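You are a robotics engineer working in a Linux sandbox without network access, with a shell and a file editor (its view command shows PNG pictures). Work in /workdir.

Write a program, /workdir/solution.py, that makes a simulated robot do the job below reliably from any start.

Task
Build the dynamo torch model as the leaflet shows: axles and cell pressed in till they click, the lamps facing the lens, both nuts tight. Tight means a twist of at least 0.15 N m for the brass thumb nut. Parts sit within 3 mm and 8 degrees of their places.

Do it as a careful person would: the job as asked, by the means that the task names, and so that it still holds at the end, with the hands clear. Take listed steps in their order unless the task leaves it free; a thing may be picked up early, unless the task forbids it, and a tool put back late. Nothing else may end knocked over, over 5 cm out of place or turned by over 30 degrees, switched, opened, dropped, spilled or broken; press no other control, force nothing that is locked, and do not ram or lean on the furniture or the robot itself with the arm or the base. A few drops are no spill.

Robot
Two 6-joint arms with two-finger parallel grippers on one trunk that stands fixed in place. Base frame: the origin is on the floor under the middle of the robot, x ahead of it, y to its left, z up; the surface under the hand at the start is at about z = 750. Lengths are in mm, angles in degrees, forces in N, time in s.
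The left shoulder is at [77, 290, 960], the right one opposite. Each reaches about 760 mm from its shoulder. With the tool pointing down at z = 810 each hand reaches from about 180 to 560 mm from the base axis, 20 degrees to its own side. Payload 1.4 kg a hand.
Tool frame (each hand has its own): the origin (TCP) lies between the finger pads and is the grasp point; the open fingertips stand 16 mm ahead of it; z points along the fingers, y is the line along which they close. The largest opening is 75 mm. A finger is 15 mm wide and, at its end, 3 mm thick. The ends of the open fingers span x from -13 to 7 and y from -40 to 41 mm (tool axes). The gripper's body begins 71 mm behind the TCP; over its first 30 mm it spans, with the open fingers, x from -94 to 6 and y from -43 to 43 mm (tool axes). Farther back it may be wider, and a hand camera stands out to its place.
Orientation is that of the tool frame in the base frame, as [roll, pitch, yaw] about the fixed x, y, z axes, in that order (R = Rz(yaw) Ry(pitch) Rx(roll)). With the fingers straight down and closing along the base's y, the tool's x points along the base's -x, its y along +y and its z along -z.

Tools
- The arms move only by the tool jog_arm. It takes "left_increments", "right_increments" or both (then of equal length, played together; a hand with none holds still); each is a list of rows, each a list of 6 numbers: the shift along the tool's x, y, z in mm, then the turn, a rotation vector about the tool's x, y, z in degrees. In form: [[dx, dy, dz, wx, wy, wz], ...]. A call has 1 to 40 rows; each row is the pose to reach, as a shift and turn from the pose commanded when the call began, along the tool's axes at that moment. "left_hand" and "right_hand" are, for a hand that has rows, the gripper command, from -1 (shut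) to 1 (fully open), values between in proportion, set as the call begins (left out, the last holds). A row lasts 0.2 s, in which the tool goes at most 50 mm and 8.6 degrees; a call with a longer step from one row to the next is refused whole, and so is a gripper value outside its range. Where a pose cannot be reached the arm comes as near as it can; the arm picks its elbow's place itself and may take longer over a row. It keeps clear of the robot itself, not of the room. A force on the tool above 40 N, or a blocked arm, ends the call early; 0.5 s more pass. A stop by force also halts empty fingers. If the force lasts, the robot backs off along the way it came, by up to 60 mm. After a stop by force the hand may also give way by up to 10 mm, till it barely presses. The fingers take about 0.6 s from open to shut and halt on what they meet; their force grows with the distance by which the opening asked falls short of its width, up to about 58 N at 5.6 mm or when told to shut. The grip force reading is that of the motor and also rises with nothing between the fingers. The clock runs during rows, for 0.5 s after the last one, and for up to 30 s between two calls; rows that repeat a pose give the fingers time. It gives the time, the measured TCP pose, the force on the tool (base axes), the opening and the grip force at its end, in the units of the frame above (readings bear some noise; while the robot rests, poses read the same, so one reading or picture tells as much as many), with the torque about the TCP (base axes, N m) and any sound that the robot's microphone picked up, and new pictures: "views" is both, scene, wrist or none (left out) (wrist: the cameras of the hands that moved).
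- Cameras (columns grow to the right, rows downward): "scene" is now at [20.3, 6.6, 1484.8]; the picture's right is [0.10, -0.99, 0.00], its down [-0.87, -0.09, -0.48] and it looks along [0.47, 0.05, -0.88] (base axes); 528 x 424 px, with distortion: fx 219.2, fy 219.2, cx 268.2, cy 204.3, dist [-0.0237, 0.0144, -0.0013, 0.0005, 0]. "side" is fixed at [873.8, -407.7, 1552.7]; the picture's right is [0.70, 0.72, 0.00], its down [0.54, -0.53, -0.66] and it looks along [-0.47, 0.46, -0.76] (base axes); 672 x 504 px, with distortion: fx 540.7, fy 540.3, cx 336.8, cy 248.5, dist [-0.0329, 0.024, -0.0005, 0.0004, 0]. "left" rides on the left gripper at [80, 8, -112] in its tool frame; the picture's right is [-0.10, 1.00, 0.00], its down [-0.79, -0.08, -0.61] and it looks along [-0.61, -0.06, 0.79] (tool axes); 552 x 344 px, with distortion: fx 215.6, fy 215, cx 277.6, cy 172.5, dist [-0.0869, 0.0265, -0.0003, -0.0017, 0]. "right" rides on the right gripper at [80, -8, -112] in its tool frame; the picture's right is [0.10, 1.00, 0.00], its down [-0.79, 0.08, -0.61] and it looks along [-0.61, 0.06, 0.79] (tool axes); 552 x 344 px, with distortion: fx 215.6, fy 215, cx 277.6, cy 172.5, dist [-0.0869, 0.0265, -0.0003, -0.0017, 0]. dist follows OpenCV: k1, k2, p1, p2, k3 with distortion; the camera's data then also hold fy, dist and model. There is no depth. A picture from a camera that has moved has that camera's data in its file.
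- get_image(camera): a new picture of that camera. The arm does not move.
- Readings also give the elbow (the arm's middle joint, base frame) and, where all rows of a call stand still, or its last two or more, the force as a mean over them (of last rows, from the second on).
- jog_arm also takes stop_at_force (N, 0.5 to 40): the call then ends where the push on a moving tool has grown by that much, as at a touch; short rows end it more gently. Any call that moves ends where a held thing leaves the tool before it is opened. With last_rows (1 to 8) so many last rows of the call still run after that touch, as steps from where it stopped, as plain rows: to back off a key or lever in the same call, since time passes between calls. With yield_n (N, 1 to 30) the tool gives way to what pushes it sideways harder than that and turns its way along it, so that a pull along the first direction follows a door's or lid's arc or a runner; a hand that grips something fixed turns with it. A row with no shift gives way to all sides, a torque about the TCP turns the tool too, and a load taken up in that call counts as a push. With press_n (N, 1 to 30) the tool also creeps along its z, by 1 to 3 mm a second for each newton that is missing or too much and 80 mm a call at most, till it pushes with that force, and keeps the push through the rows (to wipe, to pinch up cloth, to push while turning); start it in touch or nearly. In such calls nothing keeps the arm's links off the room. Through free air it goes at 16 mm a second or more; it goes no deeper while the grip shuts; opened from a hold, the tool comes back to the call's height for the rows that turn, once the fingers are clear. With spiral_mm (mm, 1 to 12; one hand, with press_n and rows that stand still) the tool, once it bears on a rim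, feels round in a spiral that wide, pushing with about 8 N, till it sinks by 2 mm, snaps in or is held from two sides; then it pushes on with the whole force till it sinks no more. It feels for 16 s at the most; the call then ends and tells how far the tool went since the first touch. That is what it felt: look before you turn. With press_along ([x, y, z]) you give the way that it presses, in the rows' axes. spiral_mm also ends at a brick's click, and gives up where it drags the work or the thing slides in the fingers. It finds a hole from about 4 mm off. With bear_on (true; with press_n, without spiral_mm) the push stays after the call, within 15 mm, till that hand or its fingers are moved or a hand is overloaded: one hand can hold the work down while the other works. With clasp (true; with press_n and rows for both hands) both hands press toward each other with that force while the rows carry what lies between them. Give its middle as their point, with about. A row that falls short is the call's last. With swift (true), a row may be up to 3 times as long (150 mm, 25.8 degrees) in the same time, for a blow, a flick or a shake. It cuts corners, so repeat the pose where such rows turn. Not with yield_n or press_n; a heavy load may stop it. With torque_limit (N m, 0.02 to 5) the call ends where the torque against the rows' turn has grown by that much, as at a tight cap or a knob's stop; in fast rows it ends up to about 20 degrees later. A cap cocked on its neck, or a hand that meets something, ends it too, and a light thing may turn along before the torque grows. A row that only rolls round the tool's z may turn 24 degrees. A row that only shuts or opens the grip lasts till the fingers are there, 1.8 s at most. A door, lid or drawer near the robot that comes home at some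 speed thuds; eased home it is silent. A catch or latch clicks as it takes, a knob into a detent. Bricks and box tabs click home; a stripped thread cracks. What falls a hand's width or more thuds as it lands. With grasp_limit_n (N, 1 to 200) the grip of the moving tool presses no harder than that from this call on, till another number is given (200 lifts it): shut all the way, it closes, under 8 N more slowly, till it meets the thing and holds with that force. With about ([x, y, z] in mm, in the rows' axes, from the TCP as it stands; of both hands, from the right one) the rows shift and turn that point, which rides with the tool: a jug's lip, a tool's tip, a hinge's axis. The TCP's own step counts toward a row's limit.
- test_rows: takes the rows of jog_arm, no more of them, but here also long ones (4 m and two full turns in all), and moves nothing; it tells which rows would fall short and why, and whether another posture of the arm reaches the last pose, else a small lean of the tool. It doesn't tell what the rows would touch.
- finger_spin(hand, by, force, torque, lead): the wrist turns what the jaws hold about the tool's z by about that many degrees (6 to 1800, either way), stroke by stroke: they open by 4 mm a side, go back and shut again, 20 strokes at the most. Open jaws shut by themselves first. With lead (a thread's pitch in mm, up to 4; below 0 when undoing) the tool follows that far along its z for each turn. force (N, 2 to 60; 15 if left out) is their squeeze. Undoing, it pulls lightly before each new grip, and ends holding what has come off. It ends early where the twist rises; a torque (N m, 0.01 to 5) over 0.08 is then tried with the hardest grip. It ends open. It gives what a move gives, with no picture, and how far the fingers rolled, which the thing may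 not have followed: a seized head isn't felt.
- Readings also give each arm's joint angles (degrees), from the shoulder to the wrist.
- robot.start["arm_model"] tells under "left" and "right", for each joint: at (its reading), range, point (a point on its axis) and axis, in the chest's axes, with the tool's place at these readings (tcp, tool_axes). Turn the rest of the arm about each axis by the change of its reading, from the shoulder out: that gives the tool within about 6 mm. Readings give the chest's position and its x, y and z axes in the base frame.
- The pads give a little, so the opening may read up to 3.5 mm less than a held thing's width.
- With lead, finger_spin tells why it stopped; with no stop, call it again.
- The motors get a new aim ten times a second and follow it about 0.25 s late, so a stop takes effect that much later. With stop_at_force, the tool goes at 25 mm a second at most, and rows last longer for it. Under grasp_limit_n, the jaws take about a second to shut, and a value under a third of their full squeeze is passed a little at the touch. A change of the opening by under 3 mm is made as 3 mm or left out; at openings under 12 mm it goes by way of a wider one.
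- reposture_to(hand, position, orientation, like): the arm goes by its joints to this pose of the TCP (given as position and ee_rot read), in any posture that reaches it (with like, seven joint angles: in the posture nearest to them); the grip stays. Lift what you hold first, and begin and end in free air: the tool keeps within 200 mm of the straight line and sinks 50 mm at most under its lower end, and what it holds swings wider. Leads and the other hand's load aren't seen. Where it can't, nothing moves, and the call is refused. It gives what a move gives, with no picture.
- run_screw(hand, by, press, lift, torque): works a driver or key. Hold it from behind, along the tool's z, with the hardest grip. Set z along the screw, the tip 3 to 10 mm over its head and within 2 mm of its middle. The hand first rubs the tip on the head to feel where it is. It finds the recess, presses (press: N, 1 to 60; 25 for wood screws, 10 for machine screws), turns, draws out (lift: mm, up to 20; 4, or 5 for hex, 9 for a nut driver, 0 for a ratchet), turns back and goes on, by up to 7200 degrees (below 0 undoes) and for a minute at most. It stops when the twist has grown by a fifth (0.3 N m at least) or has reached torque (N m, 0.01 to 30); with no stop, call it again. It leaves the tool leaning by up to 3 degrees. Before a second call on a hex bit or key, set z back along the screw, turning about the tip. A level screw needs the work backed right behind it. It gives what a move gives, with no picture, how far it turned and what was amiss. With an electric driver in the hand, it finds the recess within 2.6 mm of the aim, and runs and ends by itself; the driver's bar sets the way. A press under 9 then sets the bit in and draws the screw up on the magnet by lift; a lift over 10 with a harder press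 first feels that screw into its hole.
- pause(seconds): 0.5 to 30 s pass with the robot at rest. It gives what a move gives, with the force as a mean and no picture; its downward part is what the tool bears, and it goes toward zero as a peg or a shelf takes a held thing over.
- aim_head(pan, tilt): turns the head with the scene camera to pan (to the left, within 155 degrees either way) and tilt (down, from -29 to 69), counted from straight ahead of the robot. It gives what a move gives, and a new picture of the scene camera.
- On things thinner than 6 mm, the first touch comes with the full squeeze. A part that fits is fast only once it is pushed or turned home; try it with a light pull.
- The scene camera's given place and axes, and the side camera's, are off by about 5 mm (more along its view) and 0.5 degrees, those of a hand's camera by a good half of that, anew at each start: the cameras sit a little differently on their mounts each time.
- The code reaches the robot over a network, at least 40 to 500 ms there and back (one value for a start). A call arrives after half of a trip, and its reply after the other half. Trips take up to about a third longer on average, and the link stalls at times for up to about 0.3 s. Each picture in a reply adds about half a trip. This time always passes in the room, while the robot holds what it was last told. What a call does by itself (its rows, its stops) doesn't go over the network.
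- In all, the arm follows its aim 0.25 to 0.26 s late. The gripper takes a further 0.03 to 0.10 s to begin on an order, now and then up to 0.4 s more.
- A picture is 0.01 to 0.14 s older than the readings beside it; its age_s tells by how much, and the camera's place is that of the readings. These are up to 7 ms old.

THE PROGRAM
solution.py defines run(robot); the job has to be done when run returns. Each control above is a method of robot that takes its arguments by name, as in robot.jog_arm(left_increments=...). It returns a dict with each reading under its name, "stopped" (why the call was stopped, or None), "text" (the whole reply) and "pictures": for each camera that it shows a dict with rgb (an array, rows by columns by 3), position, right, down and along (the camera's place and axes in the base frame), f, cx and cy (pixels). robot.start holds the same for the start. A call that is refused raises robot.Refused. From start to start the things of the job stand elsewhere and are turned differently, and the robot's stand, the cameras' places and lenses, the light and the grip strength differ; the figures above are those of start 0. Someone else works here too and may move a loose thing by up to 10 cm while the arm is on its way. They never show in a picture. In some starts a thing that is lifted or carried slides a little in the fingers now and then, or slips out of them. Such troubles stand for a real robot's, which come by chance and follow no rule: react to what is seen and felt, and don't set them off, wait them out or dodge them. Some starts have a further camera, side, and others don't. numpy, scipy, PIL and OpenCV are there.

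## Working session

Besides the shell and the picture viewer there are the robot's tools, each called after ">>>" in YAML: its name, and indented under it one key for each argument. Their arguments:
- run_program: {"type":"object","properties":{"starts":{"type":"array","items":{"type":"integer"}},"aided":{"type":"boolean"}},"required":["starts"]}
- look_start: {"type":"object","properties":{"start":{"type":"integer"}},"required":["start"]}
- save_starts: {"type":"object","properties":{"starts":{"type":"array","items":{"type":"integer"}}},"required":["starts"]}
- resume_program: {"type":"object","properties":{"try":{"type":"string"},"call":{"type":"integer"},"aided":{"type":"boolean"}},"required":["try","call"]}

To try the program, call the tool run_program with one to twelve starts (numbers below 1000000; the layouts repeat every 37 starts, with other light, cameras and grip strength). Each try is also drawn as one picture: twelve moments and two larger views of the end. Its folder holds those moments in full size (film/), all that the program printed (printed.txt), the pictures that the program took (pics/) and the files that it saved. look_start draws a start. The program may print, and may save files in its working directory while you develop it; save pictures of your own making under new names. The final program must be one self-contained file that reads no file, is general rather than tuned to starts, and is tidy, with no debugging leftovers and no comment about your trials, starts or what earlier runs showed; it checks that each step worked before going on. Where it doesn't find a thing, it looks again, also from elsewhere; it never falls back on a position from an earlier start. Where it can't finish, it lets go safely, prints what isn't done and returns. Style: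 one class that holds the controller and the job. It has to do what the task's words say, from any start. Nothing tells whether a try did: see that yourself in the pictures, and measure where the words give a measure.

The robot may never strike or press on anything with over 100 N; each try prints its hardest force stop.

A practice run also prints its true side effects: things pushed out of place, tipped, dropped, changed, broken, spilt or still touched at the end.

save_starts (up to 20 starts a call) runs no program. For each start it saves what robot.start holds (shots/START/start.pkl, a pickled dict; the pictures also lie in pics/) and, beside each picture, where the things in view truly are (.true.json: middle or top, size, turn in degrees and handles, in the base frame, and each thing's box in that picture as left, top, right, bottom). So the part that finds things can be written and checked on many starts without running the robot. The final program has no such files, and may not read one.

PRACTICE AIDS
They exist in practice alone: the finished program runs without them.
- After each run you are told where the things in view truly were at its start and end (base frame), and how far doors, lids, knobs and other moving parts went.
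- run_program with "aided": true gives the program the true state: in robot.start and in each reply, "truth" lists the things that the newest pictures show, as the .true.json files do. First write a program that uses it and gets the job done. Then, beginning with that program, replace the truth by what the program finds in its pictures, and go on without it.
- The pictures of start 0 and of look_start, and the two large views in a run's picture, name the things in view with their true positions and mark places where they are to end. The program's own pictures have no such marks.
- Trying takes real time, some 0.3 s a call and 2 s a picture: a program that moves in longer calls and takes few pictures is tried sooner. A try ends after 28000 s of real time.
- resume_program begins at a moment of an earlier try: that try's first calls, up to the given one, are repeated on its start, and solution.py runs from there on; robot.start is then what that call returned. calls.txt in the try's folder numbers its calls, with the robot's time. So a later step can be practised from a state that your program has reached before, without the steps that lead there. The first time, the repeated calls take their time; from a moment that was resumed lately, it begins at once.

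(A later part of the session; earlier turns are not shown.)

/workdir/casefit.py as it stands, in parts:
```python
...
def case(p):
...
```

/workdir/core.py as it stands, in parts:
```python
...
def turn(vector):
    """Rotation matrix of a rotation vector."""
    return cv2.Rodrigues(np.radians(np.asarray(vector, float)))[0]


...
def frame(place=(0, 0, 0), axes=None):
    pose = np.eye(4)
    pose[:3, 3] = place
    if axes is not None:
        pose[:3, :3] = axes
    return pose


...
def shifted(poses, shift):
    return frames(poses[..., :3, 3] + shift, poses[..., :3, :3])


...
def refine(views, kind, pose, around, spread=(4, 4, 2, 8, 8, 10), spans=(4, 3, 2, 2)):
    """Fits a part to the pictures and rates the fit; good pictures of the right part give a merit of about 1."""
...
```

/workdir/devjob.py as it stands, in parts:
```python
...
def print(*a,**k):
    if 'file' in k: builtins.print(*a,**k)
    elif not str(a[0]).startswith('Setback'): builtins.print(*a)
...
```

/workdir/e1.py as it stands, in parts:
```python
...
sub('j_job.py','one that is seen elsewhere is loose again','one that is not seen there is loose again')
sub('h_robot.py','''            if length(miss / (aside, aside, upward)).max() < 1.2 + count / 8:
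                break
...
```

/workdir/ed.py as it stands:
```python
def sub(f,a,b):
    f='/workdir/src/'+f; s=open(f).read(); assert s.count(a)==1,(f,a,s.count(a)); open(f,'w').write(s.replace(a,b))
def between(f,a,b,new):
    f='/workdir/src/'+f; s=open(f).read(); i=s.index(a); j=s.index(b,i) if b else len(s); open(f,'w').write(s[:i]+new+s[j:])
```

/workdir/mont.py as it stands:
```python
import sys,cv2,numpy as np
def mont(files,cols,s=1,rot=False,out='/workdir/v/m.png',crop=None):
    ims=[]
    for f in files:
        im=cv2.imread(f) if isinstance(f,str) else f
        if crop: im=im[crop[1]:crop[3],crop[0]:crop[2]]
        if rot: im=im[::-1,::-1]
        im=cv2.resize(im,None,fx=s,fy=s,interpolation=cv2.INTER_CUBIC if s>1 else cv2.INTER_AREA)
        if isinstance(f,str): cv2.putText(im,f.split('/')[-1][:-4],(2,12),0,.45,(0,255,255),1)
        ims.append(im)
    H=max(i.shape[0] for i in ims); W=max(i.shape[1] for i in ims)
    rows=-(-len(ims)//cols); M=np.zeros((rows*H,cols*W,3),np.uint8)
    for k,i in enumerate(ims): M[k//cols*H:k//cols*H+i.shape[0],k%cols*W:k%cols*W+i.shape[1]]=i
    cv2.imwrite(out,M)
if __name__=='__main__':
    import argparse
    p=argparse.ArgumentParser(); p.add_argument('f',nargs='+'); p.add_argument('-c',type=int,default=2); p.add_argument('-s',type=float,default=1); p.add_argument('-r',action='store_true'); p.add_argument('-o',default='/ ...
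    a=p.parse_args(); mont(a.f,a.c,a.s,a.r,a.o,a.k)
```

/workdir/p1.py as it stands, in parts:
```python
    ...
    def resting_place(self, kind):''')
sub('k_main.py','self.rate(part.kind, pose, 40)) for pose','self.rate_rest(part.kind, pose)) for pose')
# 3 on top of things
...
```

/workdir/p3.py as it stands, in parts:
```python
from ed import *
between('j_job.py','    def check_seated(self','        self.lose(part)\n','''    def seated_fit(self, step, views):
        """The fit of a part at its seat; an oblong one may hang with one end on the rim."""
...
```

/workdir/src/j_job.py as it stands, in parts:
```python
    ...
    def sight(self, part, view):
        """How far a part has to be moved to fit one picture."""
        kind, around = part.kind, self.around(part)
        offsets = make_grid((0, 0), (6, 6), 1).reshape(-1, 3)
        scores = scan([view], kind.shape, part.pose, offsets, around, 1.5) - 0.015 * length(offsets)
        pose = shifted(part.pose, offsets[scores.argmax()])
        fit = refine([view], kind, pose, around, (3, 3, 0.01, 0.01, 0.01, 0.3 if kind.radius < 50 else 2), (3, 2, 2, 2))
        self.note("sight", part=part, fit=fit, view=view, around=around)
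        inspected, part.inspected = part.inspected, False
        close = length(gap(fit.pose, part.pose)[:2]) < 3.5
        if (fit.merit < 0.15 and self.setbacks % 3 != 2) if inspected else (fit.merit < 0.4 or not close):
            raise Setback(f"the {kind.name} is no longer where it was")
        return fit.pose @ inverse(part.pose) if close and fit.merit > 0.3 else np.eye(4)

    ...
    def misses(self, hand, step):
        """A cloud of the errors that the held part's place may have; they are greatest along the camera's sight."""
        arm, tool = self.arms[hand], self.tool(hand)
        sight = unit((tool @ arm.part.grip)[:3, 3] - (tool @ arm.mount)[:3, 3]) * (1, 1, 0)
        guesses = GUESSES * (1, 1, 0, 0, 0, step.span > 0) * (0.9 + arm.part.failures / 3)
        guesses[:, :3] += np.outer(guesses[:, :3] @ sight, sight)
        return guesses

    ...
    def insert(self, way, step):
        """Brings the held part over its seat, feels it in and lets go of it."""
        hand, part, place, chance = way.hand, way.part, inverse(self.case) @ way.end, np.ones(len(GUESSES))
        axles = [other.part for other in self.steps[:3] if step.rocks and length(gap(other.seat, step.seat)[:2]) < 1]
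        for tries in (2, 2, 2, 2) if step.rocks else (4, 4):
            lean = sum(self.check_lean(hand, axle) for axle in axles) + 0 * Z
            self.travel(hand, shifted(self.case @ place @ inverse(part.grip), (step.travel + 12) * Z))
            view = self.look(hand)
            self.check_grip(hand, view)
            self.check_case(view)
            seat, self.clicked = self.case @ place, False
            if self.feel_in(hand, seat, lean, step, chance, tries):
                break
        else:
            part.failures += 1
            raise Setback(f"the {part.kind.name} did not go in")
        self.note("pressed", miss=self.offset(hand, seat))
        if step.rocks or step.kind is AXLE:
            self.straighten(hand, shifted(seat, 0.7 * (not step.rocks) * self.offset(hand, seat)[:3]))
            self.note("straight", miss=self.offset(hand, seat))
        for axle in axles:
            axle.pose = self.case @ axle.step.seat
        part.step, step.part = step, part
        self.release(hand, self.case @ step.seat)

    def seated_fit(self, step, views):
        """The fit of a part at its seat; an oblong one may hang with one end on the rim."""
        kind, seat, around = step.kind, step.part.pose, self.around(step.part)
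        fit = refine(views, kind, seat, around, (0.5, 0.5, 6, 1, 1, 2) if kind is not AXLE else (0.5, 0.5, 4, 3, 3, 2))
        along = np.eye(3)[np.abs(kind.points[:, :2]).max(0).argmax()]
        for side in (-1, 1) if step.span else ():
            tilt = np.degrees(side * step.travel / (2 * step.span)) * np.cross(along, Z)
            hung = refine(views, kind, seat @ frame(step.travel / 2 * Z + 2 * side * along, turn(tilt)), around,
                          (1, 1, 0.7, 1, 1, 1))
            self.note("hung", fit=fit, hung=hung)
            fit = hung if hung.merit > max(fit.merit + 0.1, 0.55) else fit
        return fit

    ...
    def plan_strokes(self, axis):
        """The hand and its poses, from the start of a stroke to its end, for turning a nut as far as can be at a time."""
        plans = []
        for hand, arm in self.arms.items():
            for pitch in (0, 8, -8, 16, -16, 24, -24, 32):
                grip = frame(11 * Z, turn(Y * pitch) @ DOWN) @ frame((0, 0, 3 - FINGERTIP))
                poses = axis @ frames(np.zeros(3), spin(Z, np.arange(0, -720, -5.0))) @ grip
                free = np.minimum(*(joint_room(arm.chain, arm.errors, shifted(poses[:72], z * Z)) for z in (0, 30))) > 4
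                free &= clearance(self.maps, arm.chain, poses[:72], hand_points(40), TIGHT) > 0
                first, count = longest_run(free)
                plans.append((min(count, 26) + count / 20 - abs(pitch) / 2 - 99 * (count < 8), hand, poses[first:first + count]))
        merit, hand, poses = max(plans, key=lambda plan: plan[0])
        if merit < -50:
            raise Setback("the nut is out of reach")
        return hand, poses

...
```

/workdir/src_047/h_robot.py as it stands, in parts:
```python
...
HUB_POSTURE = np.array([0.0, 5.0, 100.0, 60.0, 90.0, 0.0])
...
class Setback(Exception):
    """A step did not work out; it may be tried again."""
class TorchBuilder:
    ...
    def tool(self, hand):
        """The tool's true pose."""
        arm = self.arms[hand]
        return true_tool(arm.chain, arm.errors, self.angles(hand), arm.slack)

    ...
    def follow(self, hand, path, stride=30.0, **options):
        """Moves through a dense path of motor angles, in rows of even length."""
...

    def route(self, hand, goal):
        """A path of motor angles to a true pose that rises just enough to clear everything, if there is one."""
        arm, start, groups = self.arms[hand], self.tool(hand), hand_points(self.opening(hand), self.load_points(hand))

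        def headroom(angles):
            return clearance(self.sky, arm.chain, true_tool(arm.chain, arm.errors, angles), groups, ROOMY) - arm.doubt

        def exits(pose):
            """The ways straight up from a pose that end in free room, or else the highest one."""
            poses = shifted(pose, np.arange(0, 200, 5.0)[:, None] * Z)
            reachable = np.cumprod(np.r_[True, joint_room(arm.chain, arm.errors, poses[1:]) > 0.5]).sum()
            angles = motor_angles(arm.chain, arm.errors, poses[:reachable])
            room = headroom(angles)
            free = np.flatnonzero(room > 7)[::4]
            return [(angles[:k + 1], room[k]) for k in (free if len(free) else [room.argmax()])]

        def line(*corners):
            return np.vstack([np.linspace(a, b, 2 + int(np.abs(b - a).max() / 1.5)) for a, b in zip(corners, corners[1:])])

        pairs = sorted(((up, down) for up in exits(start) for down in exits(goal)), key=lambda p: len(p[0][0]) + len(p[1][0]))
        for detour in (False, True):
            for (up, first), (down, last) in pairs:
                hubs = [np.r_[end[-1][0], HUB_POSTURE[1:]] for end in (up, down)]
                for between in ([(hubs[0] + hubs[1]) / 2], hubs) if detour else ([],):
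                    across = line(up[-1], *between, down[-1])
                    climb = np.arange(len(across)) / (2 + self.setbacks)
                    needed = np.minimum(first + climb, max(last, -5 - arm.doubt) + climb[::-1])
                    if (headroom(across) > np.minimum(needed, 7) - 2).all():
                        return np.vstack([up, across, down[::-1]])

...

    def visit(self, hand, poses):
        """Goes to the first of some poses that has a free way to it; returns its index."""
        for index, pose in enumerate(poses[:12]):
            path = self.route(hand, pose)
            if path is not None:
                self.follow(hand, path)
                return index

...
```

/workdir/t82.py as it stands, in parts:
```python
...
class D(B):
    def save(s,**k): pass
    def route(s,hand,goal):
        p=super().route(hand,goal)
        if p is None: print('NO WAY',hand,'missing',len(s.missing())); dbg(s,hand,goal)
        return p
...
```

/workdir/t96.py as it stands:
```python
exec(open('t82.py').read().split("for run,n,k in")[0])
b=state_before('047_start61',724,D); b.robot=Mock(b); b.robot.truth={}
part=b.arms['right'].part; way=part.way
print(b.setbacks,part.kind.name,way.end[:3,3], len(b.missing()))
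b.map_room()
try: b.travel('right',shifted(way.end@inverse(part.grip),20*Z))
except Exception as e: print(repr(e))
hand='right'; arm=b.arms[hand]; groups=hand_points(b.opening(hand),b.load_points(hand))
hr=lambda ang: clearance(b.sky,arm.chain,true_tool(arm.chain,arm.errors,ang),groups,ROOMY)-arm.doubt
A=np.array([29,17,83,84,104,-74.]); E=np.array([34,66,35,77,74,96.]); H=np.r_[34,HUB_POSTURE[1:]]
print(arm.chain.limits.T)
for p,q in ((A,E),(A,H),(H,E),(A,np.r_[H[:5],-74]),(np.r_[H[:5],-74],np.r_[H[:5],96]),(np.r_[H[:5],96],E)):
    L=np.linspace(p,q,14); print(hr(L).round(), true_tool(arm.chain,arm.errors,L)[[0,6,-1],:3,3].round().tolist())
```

View /workdir/v/m.png

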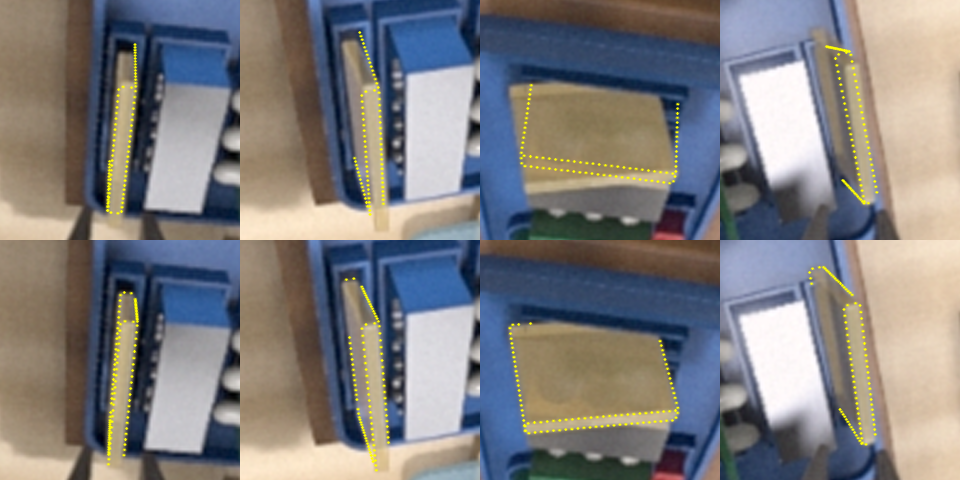

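```bash
cd /workdir && python3 - <<'EOF'
from ed import *
sub('j_job.py','''            hung = refine(views, kind, seat @ frame(step.travel / 2 * Z + 2 * side * along, turn(tilt)), around,
                          (1, 1, 0.7, 1, 1, 1))
''','''            hung = refine(views, kind, seat @ frame(step.travel / 2 * Z + 5 * side * along, turn(tilt)), around,
                          (2, 2, 0.5, 1, 1, 1), (6, 4, 3, 2, 2))
''')
EOF
python3 t104.py | grep -A1 lens; for s in 38 40 43 46 48 49 51 53 56 61 68 69; do awk -v s=$s '/STEP 13/{f=1} /STEP 14/{f=0} f' runs/047_start$s/log.txt | grep -E "PLAN|sight|grip|peck|pressed" | sed -E 's/ +/ /g; s/cpu.*//; s/from.*//; s/\(.*//; s/slid.*//' | cut -c1-75 | head -9 | tr '\n' ';' | cut -c1-520; echo; done
```

```text
lens
  38#1101 n1 1.00/0.84 1.00/1.01 dz-3 | 38#1107 n4 0.64/0.51 0.64/1.21 dz5 | 38#1424 n1 1.39/1.00 1.39/0.72 dz-1 | 40#839 n1 1.37/0.81 1.37/0.82 dz-0 | 43#1220 n1 1.61/0.94 1.61/1.67 dz1 | 46#887 n1 1.46/0.79 1.46/1.40 dz-0 | 48#742 n1 1.48/0.80 1.48/0.86 dz0 | 49#731 n1 0.95/0.45 0.95/0.95 dz-1 | 51#819 n1 1.35/0.96 1.35/0.88 dz-1 | 53#795 n1 1.18/0.76 1.18/1.06 dz-1 | 56#756 n1 1.46/0.85 1.46/0.98 dz1 | 61#828 n1 1.44/1.05 1.44/1.01 dz0 | 68#975 n1 1.14/0.91 1.14/0.60 dz-0 | 69#1354 n1 1.42/0.92 1.42/0.97 dz0
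#870 PLAN lens right SEAT merit 6.2 w5 pitch 0 -> 0 tcp [-0. -7. -8.] ; #874 sight m0.88 [-2.7 -0.2 -0. -0. 0. -0.1] [; #883 grip 0.61 n42 [ 0.4 -0.4 -0. 0.2 0. -0. ] ; peck aim [-0.1 0. -0.3] at [-0.4 -0.5 -0.3 -0.4] ; peck aim [0.5 0.1 0.3] at [ 1.5 -0.6 -0.3 0.6] ; peck aim [ 0.1 0.4 -0.2] at [ 0.8 0.1 -0.2 -0.1] ; peck aim [-0.6 0.4 0.2] at [ 0.5 0.3 -0.1 0.2] ; #923 grip 0.35 n25 [ 0.6 -0.3 0. -0. 0. -1. ] ; peck aim [-1. 0.3 -0. ] at [-0.7 -0.5 -0.8 0.3] ;

#808 PLAN lens right SEAT merit 6.2 w5 pitch 1 -> 0 tcp [-0. -7. -8.] ; #812 sight m1.04 [ 1.3 -0.1 0. -0. 0. -0.1] [; #823 grip 0.39 n24 [ 0.8 -0. 0. 0. 0. 0.6] ; peck aim [-0.1 0. -0.3] at [ 0.8 -0.4 -3.4 -0.4] ; #835 pressed [ 0.1 -0.3 -1.8 -0.1 -0. -0. ] ;

#1192 PLAN lens right SEAT merit 5.4 w5 pitch 8 -> 8 tcp [ 0. 21. 45.] ; #1195 sight m1.13 [-2.1 -0.1 -0. 0. -0. 0. ] [; #1204 grip 0.64 n55 [-0.6 0.6 -0. -0. 0. 0.7] ; peck aim [-0.1 0. -0.3] at [-0. -0.3 -7.5 -0.2] ; #1216 pressed [-1.5 -0.3 -2.5 -0.1 0.2 -0.1] ;

#846 PLAN lens right SEAT merit 6.2 w5 pitch 0 -> 0 tcp [-0. -7. -8.] ; #849 sight m0.48 [-4.8 -0.3 -0. 0. -0. -0.1] [;#858 PLAN lens right SEAT merit 6.6 w5 pitch 8 -> 7 tcp [ -0. -21. 38.] ; #861 sight m0.81 [-1. -0.2 0. -0. 0. -0. ] [; #870 grip 0.63 n49 [-1.6 0.1 -0. 0. 0.1 0.1] ; peck aim [-0.1 0. -0.3] at [ 0.5 -0.4 -4.8 -0.5] ; #883 pressed [ 1.7 -1.2 -1.5 -0. -0.3 0. ] ;

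#715 PLAN lens right SEAT merit 6.2 w5 pitch 0 -> 0 tcp [-0. -7. -8.] ; #718 sight m0.81 [ 0.7 0.7 0. -0. 0. -0.1] [; #726 grip 0.26 n18 [-0.7 -0.3 -0. -0. 0. -1.3] ; peck aim [-0.1 0. -0.3] at [ 0.7 -1.7 -3.4 -0.1] ; #738 pressed [ 0.6 -1.9 -2.2 -0.3 0. 0.1] ;

#689 PLAN lens right SEAT merit 6.1 w5 pitch 8 -> 8 tcp [-0. -8. 45.] ; #692 sight m0.05 [ 4.1 6.1 0. 0. -0. -0. ] [;#701 PLAN lens right SEAT merit 6.6 w5 pitch 7 -> 8 tcp [-0. -8. -5.] ; #704 sight m0.60 [ 0.8 0.3 0. -0. 0. 0. ] [; #715 grip 0.03 n2 [-0.1 -0. -0. -0. 0. -0. ] ; peck aim [-0.1 0. -0.3] at [-0.6 0.1 -6.4 -0.3] ; #727 pressed [-0.7 0.2 -1. -0.1 -0.1 -0.1] ;

#746 PLAN lens right SEAT merit 6.1 w5 pitch 7 -> 7 tcp [-0. -5. -5.] ; #749 sight m0.51 [-1.8 -3.1 0. 0. 0. -0. ] [;#758 PLAN lens right SEAT merit 6.3 w5 pitch 7 -> 7 tcp [-0. -5. -8.] ; #761 sight m0.90 [ 1.7 -1.1 0. -0. 0. 0. ] [; #771 grip 0.62 n43 [ 0.5 -0.8 0. 0.1 -0. -0.4] ; peck aim [-0.1 0. -0.3] at [ 1.1 -0.2 0.2 -0.4] ; peck aim [-0.3 -0. 0.1] at [-0.6 0.5 0. 0.1] ; peck aim [-0.2 -0.5 -0.2] at [-1.6 -0.3 -0.1 -0.2] ; peck aim [-0. -0.5 -0. ] at [ 0.9 -0.3 0. -0.1] ;

#759 PLAN lens right SEAT merit 5.6 w5 pitch 15 -> 15 tcp [-0. 4. -5.] ; #762 sight m0.47 [-5.4 -0.3 0. -0. 0. -0.1] [;#771 PLAN lens right SEAT merit 6.3 w5 pitch 15 -> 15 tcp [ 0. -4. 45.] ; #774 sight m0.60 [-1.4 -1.9 -0. -0. -0. 0. ] [; #780 grip 0.40 n27 [-1.7 0.1 -0. 0.1 0. 0.4] ; peck aim [-0.1 0. -0.3] at [-1.2 -1.2 -8.2 -0.2] ; #791 pressed [-1.7 -1.1 -2. 0.2 -0.3 0.2] ;

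#729 PLAN lens right SEAT merit 6.1 w5 pitch 1 -> 0 tcp [-0. -7. -8.] ; #733 sight m0.83 [-1.8 -1.1 -0. -0. -0. -0.1] [; #741 grip 0.22 n15 [-0.1 -0.5 0. -0. -0. -1.3] ; peck aim [-0.1 0. -0.3] at [-2. -0.6 -6.5 -0.2] ; #752 pressed [-2.9 0.1 -1. -0.2 -0.4 -0.2] ;

#802 PLAN lens right SEAT merit 6.2 w5 pitch 0 -> 0 tcp [-0. -7. -8.] ; #805 sight m0.92 [ 0.5 0.6 -0. 0. 0. -0. ] [; #813 grip 0.35 n13 [0.4 0.2 0. 0. 0. 0.4] ; peck aim [-0.1 0. -0.3] at [-0.2 -1. -5.8 -0.2] ; #824 pressed [ 0.5 -1.7 -1.5 -0.1 -0.2 0. ] ;

#917 PLAN lens right RELAY1 ; #920 sight m0.70 [ 1.2 -2.1 0. 0. 0. -0. ] [; #927 grip 0.56 n21 [ 0.2 0.1 0. 0. -0.1 0.5] ;#946 PLAN lens left SEAT merit 4.6 w5 pitch 23 -> 23 tcp [ 0. 12. -7.] ; #950 sight m1.04 [ 2.1 0.2 -0. -0. -0. -0.1] [; #958 grip 0.32 n15 [ 0.2 -0.1 -0. -0. -0. -0.1] ; peck aim [ 0.2 0. -0.2] at [ 0.6 -0.4 -4.5 -0.2] ; #971 pressed [ 0.5 -0.5 -1.9 -0. 0.1 0.1] ;

#1327 PLAN lens right SEAT merit 6.2 w5 pitch 0 -> 0 tcp [-0. -7. -8.] ; #1330 sight m1.15 [ 0.7 -0.3 0. -0. 0. -0.1] [; #1337 grip 0.25 n16 [-0.1 -0.8 0. 0. -0. -1.8] ; peck aim [-0.1 0. -0.3] at [ 0.3 -0.6 -8.7 0.4] ; #1350 pressed [ 1. -1. -1.5 -0.2 -0.1 0.1] ;
```

```bash
cd /workdir && python3 - <<'EOF'
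from ed import *
sub('j_job.py','''            fit = hung if hung.merit > max(fit.merit + 0.1, 0.55) else fit
''','''            fit = hung if hung.merit > max(fit.merit + 0.1 * (len(views) - 3), 0.55) else fit
''')
sub('j_job.py','''        """How far a part has to be moved to fit one picture."""''','''        """How far a part has to be moved to fit one picture, which tells little of a lens's place along its edge."""''')
sub('j_job.py','''        inspected, part.inspected = part.inspected, False
''','''        edge = np.cross(part.pose[:3, 0], Z) * (kind is LENS)
        fit.pose = shifted(fit.pose, 0.6 * gap(part.pose, fit.pose)[:3] @ edge * edge)
        inspected, part.inspected = part.inspected, False
''')
sub('j_job.py','''        guesses[:, :3] += np.outer(guesses[:, :3] @ sight, sight)
''','''        for way in (sight, 0.8 * (step.kind is LENS) * self.case[:3, 1]):
            guesses[:, :3] += np.outer(guesses[:, :3] @ way, way)
''')
EOF
python3 t96.py 2>&1 | cut -c1-250; sed -n '/#70[0-9] /,/#74[0-9] /p' runs/047_start61/log.txt | cut -c1-150 | head -20
```

```text
0 cell [443.73  56.4  785.76] 0
NO WAY right missing 0
start [ 383. -223.  812.] [ 29.  29. 112.  42. 104. -73.] -> [ 29.  17.  83.  84. 104. -74.] n 40 [ 21.  26.  31.  36.  41.  46.  51.  56.  61.  66.  71.  76.  81.  86.  91.  96. 101. 106. 111. 116. 121. 126. 131. 136. 141. 146. 151. 156. 161. 166. 1
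 186. 191. 196. 201. 206. 211. 216.]
goal [445.  54. 834.] [34. 65. 40. 72. 74. 96.] -> [34. 66. 33. 79. 74. 96.] n 7 [ 9. 14. 19. 24. 29. 34. 39.]
[[-148.    -88.     23.76  -88.      2.   -118.  ]
 [ 173.    118.    175.     88.    178.    118.  ]]
[214. 196. 184. 172. 143. 117. 106. 100.  83.  72.  58.  -5.  17.  13.] [[381.0, -222.0, 1005.0], [392.0, -104.0, 937.0], [443.0, 58.0, 853.0]]
[214. 203. 200. 196. 192. 189. 186. 183. 181. 180. 183. 181. 180. 178.] [[381.0, -222.0, 1005.0], [351.0, -189.0, 988.0], [320.0, -134.0, 972.0]]
[178. 172. 174. 152. 131. 123. 114. 104.  93.  30.  16.   3.  31.  13.] [[320.0, -134.0, 972.0], [379.0, -31.0, 943.0], [443.0, 58.0, 853.0]]
[214. 203. 200. 198. 194. 192. 190. 188. 186. 184. 182. 188. 166. 155.] [[381.0, -222.0, 1005.0], [377.0, -189.0, 991.0], [370.0, -149.0, 981.0]]
[155. 163. 163. 181. 180. 179. 178. 178. 179. 180. 182. 167. 168. 171.] [[370.0, -149.0, 981.0], [318.0, -131.0, 972.0], [332.0, -70.0, 983.0]]
[171. 156. 150. 145. 138. 129. 119.  57.  45.  32.  27.  38.  41.  13.] [[332.0, -70.0, 983.0], [400.0, 1.0, 950.0], [443.0, 58.0, 853.0]]
   #708 pressed [ 0.4  0.6 -0.   0.4  0.1 -0.2] (-0.4, 0.4, 706)
   #712 verify m0.96 [-0.   0.1 -0.8 -0.1 -0.2  0.1] [([380.0, 37.0, 796.0], 0)]
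03:56 #712 t1044 cpu90 STEP 10 cell try 0
#712 PLAN cell right SEAT merit 4.8 w22 pitch 15 -> 15 tcp [ 3.  0. 29.] from [ 384. -225.  761.] to [444.  56. 786.] cpu 0.1
   #716 sight m0.68 [ 0.9  0.4 -0.  -0.  -0.   0. ] []
   #722 closed 20.4 59.0
#723 SETBACK no free way for the right arm
03:57 #725 t1066 cpu91 STEP 10 cell try 1
#725 PLAN cell right SEAT merit 4.7 w22 pitch 15 -> 15 tcp [ 3.  0. 29.] from [ 385. -225.  761.] to [444.  56. 786.] cpu 0.1
#725 SETBACK no free way for the right arm
03:57 #727 t1069 cpu91 STEP 10 cell try 2
#727 PLAN cell right SEAT merit 5.1 w22 pitch 15 -> 15 tcp [ 3.  0. 29.] from [ 385. -225.  761.] to [444.  56. 786.] cpu 0.1
#727 SETBACK no free way for the right arm
03:57 #729 t1072 cpu92 STEP 10 cell try 3
#729 PLAN cell right SEAT merit 5.5 w22 pitch 15 -> 15 tcp [ 3.  0. 29.] from [ 385. -225.  761.] to [444.  56. 786.] cpu 0.1
#729 SETBACK no free way for the right arm
03:57 #731 t1074 cpu92 STEP 10 cell try 4
#731 PLAN cell right SEAT merit 4.0 w22 pitch 15 -> 15 tcp [ 3.  0. 29.] from [ 385. -225.  761.] to [444.  56. 786.] cpu 0.1
#731 SETBACK no free way for the right arm
03:57 #731 t1074 cpu93 STEP 10 cell try 5
```

```bash
cd /workdir && python3 - <<'EOF'
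from ed import *
between('h_robot.py','        pairs = sorted(((up, down)','    def visit(','''        def detours(ends):
            """Corners on the way: none, postures with the hand drawn in, or random ones that are near those."""
            hubs, (low, high) = np.array([np.r_[end[0], HUB_POSTURE[1:]] for end in ends]), arm.chain.limits.T
            yield from ([], [hubs.mean(0)], hubs)
            while True:
                yield np.clip(ends + self.dice.random((2, 6)) * (hubs - ends) + self.dice.normal(0, 8, (2, 6)), low + 3, high - 3)

        pairs = sorted(((up, down) for up in exits(start) for down in exits(goal)), key=lambda p: len(p[0][0]) + len(p[1][0]))
        corners = [detours(np.array([up[-1], down[-1]])) for (up, _), (down, _) in pairs]
        for _ in range(3 + tries // len(pairs)):
            for ((up, first), (down, last)), between in zip(pairs, corners):
                across = line(up[-1], *next(between), down[-1])
                climb = np.arange(len(across)) / (2 + self.setbacks)
                needed = np.minimum(first + climb, max(last, -5 - arm.doubt) + climb[::-1])
                if (headroom(across) > np.minimum(needed, 7) - 2).all():
                    return np.vstack([up, across, down[::-1]])

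    def travel(self, hand, goal):
        """Goes to a true pose, over everything on the table."""
        path = self.route(hand, goal, 150)
        if path is None:
            raise Setback(f"no free way for the {hand} arm")
        self.follow(hand, path)
        self.arms[hand].idle = self.arms[hand].lead

''')
sub('h_robot.py','def route(self, hand, goal):','def route(self, hand, goal, tries=0):')
sub('j_job.py','''            part.failures += 1
''','')
sub('k_main.py','''        for hand, arm in self.arms.items():
            if self.tool(hand)[2, 3] < 900:
''','''        for hand, arm in self.arms.items():
            if arm.part is not None:
                arm.part.failures += 1
            if self.tool(hand)[2, 3] < 900:
''')
EOF
sed -i 's/def route(s,hand,goal):/def route(s,hand,goal,*a):/; s/p=super().route(hand,goal)/t=time.time(); p=super().route(hand,goal,*a); print("route",p is not None and (len(p),p[::len(p)\/\/8].round().tolist()),time.time()-t)/' t82.py; python3 t96.py 2>&1 | cut -c1-450 | head -4
```

```text
0 cell [443.73  56.4  785.76] 0
route (161, [[29.0, 29.0, 112.0, 42.0, 104.0, -73.0], [43.0, 6.0, 102.0, 36.0, 92.0, -54.0], [43.0, 5.0, 94.0, 43.0, 91.0, -24.0], [43.0, 5.0, 86.0, 50.0, 90.0, 6.0], [43.0, 4.0, 78.0, 57.0, 89.0, 35.0], [43.0, 4.0, 70.0, 64.0, 88.0, 65.0], [43.0, 8.0, 61.0, 70.0, 86.0, 90.0], [38.0, 38.0, 51.0, 71.0, 80.0, 93.0], [34.0, 65.0, 40.0, 72.0, 74.0, 96.0]]) 0.3550097942352295
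[[-148.    -88.     23.76  -88.      2.   -118.  ]
 [ 173.    118.    175.     88.    178.    118.  ]]
```

```bash
cd /workdir && grep -h SETBACK runs/047_start*/log.txt | sed -E 's/^#[0-9]+ SETBACK //' | cut -c1-70 | sort | uniq -c | sort -rn; grep -E "SETBACK|STEP.*try 0" runs/047_start43/log.txt | sed -E 's/ t[0-9]+ cpu[0-9]+//; s/SETBACK the/!/; s/ try 0//' | cut -c1-60 | tr '\n' ';'; echo; grep -E "SETBACK|STEP.*try 0" runs/047_start69/log.txt | sed -E 's/ t[0-9]+ cpu[0-9]+//; s/SETBACK the/!/; s/ try 0//' | cut -c1-60 | tr '\n' ';'
```

```text
      8 no free way for the right arm
      7 the nut was not found
      6 the nut is no longer where it was
      6 the lens is no longer where it was
      4 the nut was not caught
      3 the nut slipped out of the fingers
      3 the lens did not go in
      3 the cover is no longer where it was
      3 the case is no longer where it was
      2 the white pinion was not found
      2 the white pinion is no longer where it was
      2 the switch is no longer where it was
      2 the nut did not go in
      2 the lever was not caught
      2 the cover slipped out of the fingers
      2 the coil is no longer where it was
      2 the cell slipped out of the fingers
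      2 the axle is no longer where it was
      2 no way to move the white pinion
      2 no way to move the nut
      1 the yellow gear slipped out of the fingers
      1 the yellow gear is no longer where it was
      1 the white pinion slipped out of the fingers
      1 the switch did not get to its seat
      1 the right hand has landed on something
      1 the right arm fell short
      1 the reflector slipped out of the fingers
      1 the nut has left its seat
      1 the lever slipped out of the fingers
      1 the lever is no longer where it was
      1 the lens has left its seat
      1 the left arm was stopped: stopped in row 1 (left hand): the held thing
      1 the flywheel slipped out of the fingers
      1 the coil slipped out of the fingers
      1 the cell did not go in
      1 the black pinion slipped out of the fingers
      1 the black pinion could not be set down
03:35 #161 STEP 0 axle;03:36 #192 STEP 1 axle;03:37 #221 STEP 2 axle;03:38 #247 STEP 3 coil;#251 ! coil is no longer where it was;03:42 #351 STEP 4 black pinion;03:44 #426 STEP 5 lever;03:47 #491 STEP 6 flywheel;03:48 #532 STEP 7 yellow gear;03:50 #567 STEP 8 white pinion;#573 SETBACK no way to move the white pinion;#582 SETBACK no way to move the white pinion;03:53 #653 STEP 9 switch;#657 ! switch is no longer where it was;#669 ! switch is no longer where it was;03:55 #702 STEP 10 cell;#747 ! cell slipped out of the fingers;#999 ! cell did not go in;04:28 #1052 STEP 11 lamp board;04:31 #1124 STEP 12 reflector;04:37 #1192 STEP 13 lens;04:39 #1220 STEP 14 sleeve;#1222 ! right arm fell short;04:43 #1270 STEP 15 sleeve;04:45 #1315 STEP 16 cover;#1318 ! cover is no longer where it was;#1337 ! cover slipped out of the fingers;#1354 ! cover is no longer where it was;05:19 #1520 STEP 17 nut;05:36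 #1615 STEP 18 nut;
03:36 #164 STEP 0 axle;03:37 #198 STEP 1 axle;#201 ! axle is no longer where it was;03:38 #240 STEP 2 axle;03:39 #270 STEP 3 coil;03:42 #334 STEP 4 black pinion;#343 ! black pinion slipped out of the fingers;03:45 #424 STEP 5 lever;03:47 #464 STEP 6 flywheel;03:51 #563 STEP 7 yellow gear;03:54 #624 STEP 8 white pinion;#837 ! white pinion was not found;#949 ! white pinion was not found;#1061 ! white pinion is no longer where it was;#1080 ! white pinion slipped out of the fingers;04:11 #1131 STEP 9 switch;04:13 #1157 STEP 10 cell;#1179 ! cell slipped out of the fingers;04:18 #1260 STEP 11 lamp board;04:20 #1294 STEP 12 reflector;04:22 #1327 STEP 13 lens;04:24 #1354 STEP 14 sleeve;04:27 #1394 STEP 15 sleeve;04:30 #1460 STEP 16 cover;#1494 ! cover slipped out of the fingers;#1495 ! left arm was stopped: stopped in row 1 (left hand): ;04:36 #1551 STEP 17 nut;04:58 #1690 STEP 18 nut;#1760 ! nut did not go in;
```

```bash
cd /workdir && cat lg.sh; awk '/#747 /{f=1} /#1052 /{f=0} f' runs/047_start43/log.txt | grep -v "peck\|case \|settle" | sed -E 's/ +/ /g' | cut -c1-140 | head -50; grep -B3 -A3 "fell short" runs/047_start43/log.txt | cut -c1-330; grep -B3 -A1 "no way to move the white" runs/047_start43/log.txt | cut -c1-150
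```

```text
#!/bin/bash
# lg.sh RUN START FROM TO : log lines between call numbers
awk -v a=$3 -v b=$4 '{ if (match($0,/#[0-9]+/)) n=substr($0,RSTART+1,RLENGTH-1)+0; if (n>=a && n<=b) print }' /workdir/runs/$1_start$2/log.txt | cut -c1-${5:-230}
 #747 jog_arm t1125 {} | heard: thud / stopped in row 15 (left hand): the held thing left the tool; the commanded pose is now the measured o
#747 SETBACK the cell slipped out of the fingers
03:57 #747 t1125 cpu111 STEP 10 cell try 1
#758 STOCK missing []
 #764 inspected cell m0.99 [485. 275. 771.] t90 flat lead 2.9
#764 PLAN cell left RELAY2 (direct -inf) merit 6.3 w22 pitch 0 -> 0 tcp [-13. 0. 5.] from [473. 273. 771.] to [475. 351. 771.] cpu 1.9
 #767 sight m1.03 [ 0.6 -0.9 -0. 0. -0. 0. ] []
 #775 closed 20.5 52.2
 #778 grip 0.59 n31 [-0.4 -0.3 0. 0. -0. 0. ] slid 0.69 [-0.6 -0.3 1. 0. -2.8 0.1]
 #797 inspected cell m1.10 [468. 363. 772.] t90 flat lead 2.4
#797 PLAN cell left RELAY1 (direct -inf) merit 3.7 w22 pitch 38 -> 52 tcp [-8. 0. 25.] from [469. 351. 772.] to [463. 244. 760.] cpu 1.0
 #800 sight m1.19 [-0. 1.8 0. -0. -0. 0. ] []
 #809 closed 20.5 52.5
 #812 grip 0.72 n45 [ 1. -0.4 0. 0. -0.1 -0.1] slid 0.80 [ 0.4 -0.4 0.5 0. -3.8 -0.1]
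 #831 inspected cell m1.00 [465. 243. 773.] t0 flat lead 3.4
#831 PLAN cell left SEAT merit 6.3 w22 pitch 0 -> 0 tcp [ 0. 0. 25.] from [465. 243. 761.] to [271. 83. 786.] cpu 0.1
 #834 sight m1.04 [ 1.2 1. -0. 0. 0. 0. ] []
 #837 closed 20.3 52.4
 #840 grip 0.58 n54 [ 0.2 -0.3 -0. -0. -0.1 -0. ] slid 0.62 
 ENGAGED 0
 clicked [-3.3 2.9 -0.1 0.5 0.5 0.1] [1.8, -1.6, 29.5] load 29.5
 ENGAGED 1
 clicked [-3.2 2.6 1.2 0.6 0.7 -0. ] [0.6, 0.0, 29.4] load 29.3
 ENGAGED 2
 clicked [-3.3 3.3 -0.7 0.7 0.8 -0.2] [0.5, -1.5, 31.6] load 31.4
 ENGAGED 3
 clicked [-3.7 3.1 -0.6 0.8 1. 0.1] [0.0, -0.9, 30.1] load 29.8
 #919 grip 0.60 n55 [-0.4 -0.1 -0. -0. -0.1 0. ] slid 0.63 
 ENGAGED 0
 clicked [-2.9 3.1 0.2 0.6 0.7 0.1] [1.6, -0.9, 29.2] load 28.9
 ENGAGED 1
 clicked [-2.9 3. -1.2 0.7 0.8 0.1] [2.1, -1.6, 33.2] load 31.9
 ENGAGED 2
 clicked [-2.6 3.2 -0.7 0.8 0.8 0.4] [0.9, -1.8, 30.4] load 29.9
 ENGAGED 3
 clicked [-3.1 3.3 -1.1 0.6 0.7 0.2] [1.3, -1.8, 31.3] load 30.1
#999 SETBACK the cell did not go in
04:25 #1001 t1427 cpu124 STEP 10 cell try 2
#1001 PLAN cell left RELAY1 (direct 2.7) merit 6.7 w22 pitch 0 -> 0 tcp [ 0. 0. 25.] from [466. 244. 761.] to [273. 274. 760.] cpu 1.0
 #1003 grip 0.70 n64 [-0.7 -0. 0. 0. 0. -0. ] slid 0.67 
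 #1022 inspected cell m1.02 [273. 276. 772.] t0 flat lead 2.4
#1022 PLAN cell left SEAT merit 6.6 w22 pitch 7 -> 8 tcp [ 2. 0. 29.] from [273. 276. 760.] to [271. 81. 786.] cpu 0.2
 #1025 sight m0.95 [ 0.1 -0.7 0. 0. -0. 0. ] []
 #1032 closed 20.5 51.6
 #1035 grip 0.53 n50 [ 0.3 -0.3 0. -0. 0. -0. ] slid 0.57 
 ENGAGED 0
 #1048 jog_arm t1488 {} | heard: snap
 clicked [ 0.2 1.5 -0.7 0.5 0.1 0.1] [0.5, -0.2, 11.3] load 11.5
 #1048 pressed [ 0.1 1.7 -0.7 0.5 0.1 0.1] (6.3, 4.1, 1045)
   #1220 verify m1.61 [ 0.   0.2  1.  -0.6  0.1 -0. ] [([300.0, 186.0, 806.0], 2)]
04:39 #1220 t1710 cpu135 STEP 14 sleeve try 0
#1220 PLAN sleeve right SEAT merit 6.5 w16 pitch 0 -> 0 tcp [-0.  0.  2.] from [ 243. -237.  808.] to [296. -77. 834.] cpu 1.0
#1222 SETBACK the right arm fell short
04:39 #1225 t1720 cpu136 STEP 14 sleeve try 1
   #1231 inspected sleeve m1.24 [ 242. -237.  784.] t0 flat
#1231 PLAN sleeve right SEAT merit 7.1 w16 pitch 0 -> 0 tcp [-0.  0.  2.] from [ 242. -237.  808.] to [296. -77. 834.] cpu 1.0
03:50 #567 t854 cpu96 STEP 8 white pinion try 0
   #573 inspected white pinion m0.89 [182. 250. 761.] t34 
#573 PLAN white pinion left SEAT merit -inf w22 pitch 146 -> 1 tcp [ -0.   0. -11.] from [185. 249. 755.] to [278.  33. 823.] cpu 0.1
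#573 SETBACK no way to move the white pinion
03:50 #576 t869 cpu96 STEP 8 white pinion try 1
   #582 inspected white pinion m1.00 [181. 249. 761.] t32 
#582 PLAN white pinion left SEAT merit -inf w22 pitch 148 -> 1 tcp [ -0.   0. -11.] from [185. 249. 755.] to [278.  33. 823.] cpu 0.1
#582 SETBACK no way to move the white pinion
03:50 #585 t883 cpu97 STEP 8 white pinion try 2
```

```bash
cd /workdir && ./lg.sh 047 43 840 1048 110 | grep -E "peck|case" ; ls runs/047_start43/dbg | awk -F_ '$1>=830 && $1<=1052' | tr '\n' ' '; python3 mont.py runs/047_start43/dbg/0840_grip.jpg runs/047_start43/dbg/0919_grip.jpg runs/047_start43/dbg/1003_grip.jpg runs/047_start43/dbg/1035_grip.jpg -c 4 -s 1.2
```

```text
    peck aim [-0.  -0.1  0. ] at [ 2.2 -2.5 -1.5 -0. ] (6.4, 5.0, 850)
    peck aim [-0.  -0.1  0. ] at [ 2.6 -3.2 -1.5 -0.1] (4.5, 4.2, 869)
    peck aim [-0.  -0.1  0. ] at [ 2.1 -2.4 -1.5 -0.1] (3.1, 3.9, 887)
    peck aim [-0.  -0.1  0. ] at [ 1.9 -2.6 -2.1 -0.2] (6.1, 5.4, 908)
    peck aim [-0.  -0.1  0. ] at [ 2.4 -3.  -2.1  0.3] (6.3, 4.0, 929)
    peck aim [-0.  -0.1  0. ] at [ 2.4 -2.3 -2.2  0. ] (6.8, 4.4, 948)
    peck aim [-0.  -0.1  0. ] at [ 1.2 -2.5 -2.4 -0.5] (7.3, 5.4, 969)
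    peck aim [-0.  -0.1  0. ] at [ 1.5 -2.5 -2.7 -0.1] (8.3, 5.6, 990)
    peck aim [-0.  -0.1  0. ] at [-0.1  0.2 -2.4  0.1] (6.3, 4.1, 1045)
0831_insp0_cell.jpg 0831_insp1_cell.jpg 0831_insp2_cell.jpg 0834_sight_cell.jpg 0840_grip.jpg 0919_grip.jpg 1003_grip.jpg 1022_insp0_cell.jpg 1022_insp1_cell.jpg 1022_insp2_cell.jpg 1025_sight_cell.jpg 1035_grip.jpg 1052_verify_cell.jpg 
```

View /workdir/v/m.png

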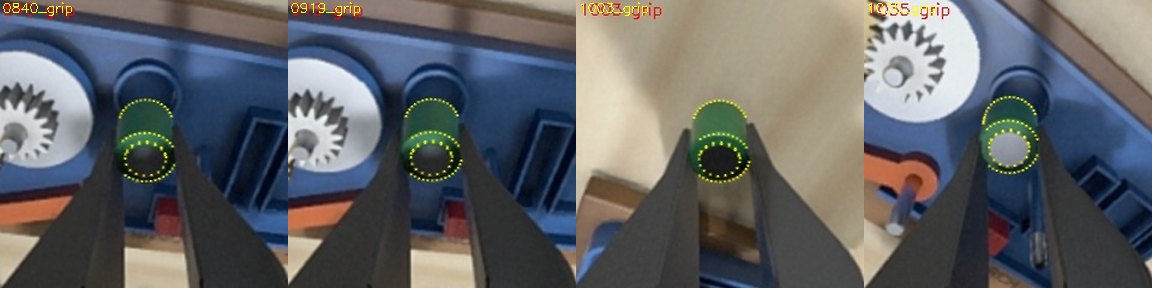

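```bash
cd /workdir && cat > t106.py <<'EOF'
import re,glob,numpy as np
np.set_printoptions(precision=2,suppress=True,linewidth=170)
P=[];first=[];big=[]
for f in sorted(glob.glob('runs/04[67]_start*/log.txt')):
    prev=None;name=''
    for l in open(f):
        if 'PLAN' in l: prev=None; name=l.split()[2]; hand=re.search('left|right',l)[0]; to=re.search(r'to \[(.*?)\]',l)[1]
        m=re.match(r'\s*peck aim \[(.*?)\] at \[(.*?)\] \(.*, (\d+)\)',l)
        if m:
            a=np.array(m[1].split(),float); t=np.array(m[2].split(),float); e=t[:2]-a[:2]
            if t[2]>-2.9:
                if prev is not None: P.append((prev,e))
                else: first.append(e)
                if np.hypot(*e)>2: big.append((f[5:16],m[3],name,hand,to,e.round(1).tolist(),t[2]))
                prev=e
P=np.array(P); first=np.array(first); print(len(P),len(first))
print('first pct',np.percentile(np.hypot(*first.T),[50,75,90,97]))
for g in (0,.4,.6,.8,1): print(g,np.percentile(np.hypot(*(P[:,1]-g*P[:,0]).T),[50,75,90,97]))
for b in big: print(*b)
EOF
python3 t106.py | cut -c1-110
```

```text
131 88
first pct [0.84 1.15 1.51 2.18]
0 [0.89 1.46 2.68 3.79]
0.4 [0.87 1.31 1.9  3.17]
0.6 [0.92 1.25 1.78 3.16]
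0.8 [0.93 1.34 1.93 3.39]
1 [1.   1.58 2.   3.67]
046_start0/ 391 flywheel left 484. 113. 809. [1.6, 1.3] 4.8
046_start10 89 axle right 332. 128. 833. [-2.4, -1.4] -2.8
046_start17 484 white left 438. 115. 823. [1.4, -1.5] -0.2
046_start22 392 lens right 470. -83. 786. [-3.6, -5.6] -1.0
046_start22 401 lens right 470. -83. 786. [-1.2, -2.3] -2.0
046_start4/ 502 flywheel left 493.  61. 809. [1.7, 1.4] 0.7
046_start5/ 187 coil left 493. 156. 786. [0.6, 2.1] 0.6
047_start43 850 cell left 271.  83. 786. [2.2, -2.4] -1.5
047_start43 869 cell left 271.  83. 786. [2.6, -3.1] -1.5
047_start43 887 cell left 271.  83. 786. [2.1, -2.3] -1.5
047_start43 908 cell left 271.  83. 786. [1.9, -2.5] -2.1
047_start43 929 cell left 271.  83. 786. [2.4, -2.9] -2.1
047_start43 948 cell left 271.  83. 786. [2.4, -2.2] -2.2
047_start43 969 cell left 271.  83. 786. [1.2, -2.4] -2.4
047_start43 990 cell left 271.  83. 786. [1.5, -2.4] -2.7
047_start43 1155 reflector right 299. 164. 786. [3.5, -2.3] 0.5
047_start43 1162 reflector right 299. 164. 786. [1.5, -2.4] -1.0
047_start43 1168 reflector right 299. 164. 786. [3.8, -4.7] -0.1
047_start46 1307 nut right 371. -18. 844. [0.1, 2.0] -1.7
047_start51 729 reflector right 422. -16. 786. [0.0, 2.3] -0.2
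047_start56 281 coil left 433.  71. 797. [-0.6, -2.1] -1.3
047_start69 1749 nut right 426. -21. 844. [-2.9, 1.5] -0.7
047_start69 1754 nut right 426. -21. 844. [-2.4, 1.9] 0.6
047_start69 1759 nut right 426. -21. 844. [-1.8, 1.8] 0.3
047_start69 1814 nut right 426. -19. 844. [-2.7, -1.4] -0.9
047_start69 1819 nut right 426. -19. 844. [-0.7, -2.2] 0.1
```

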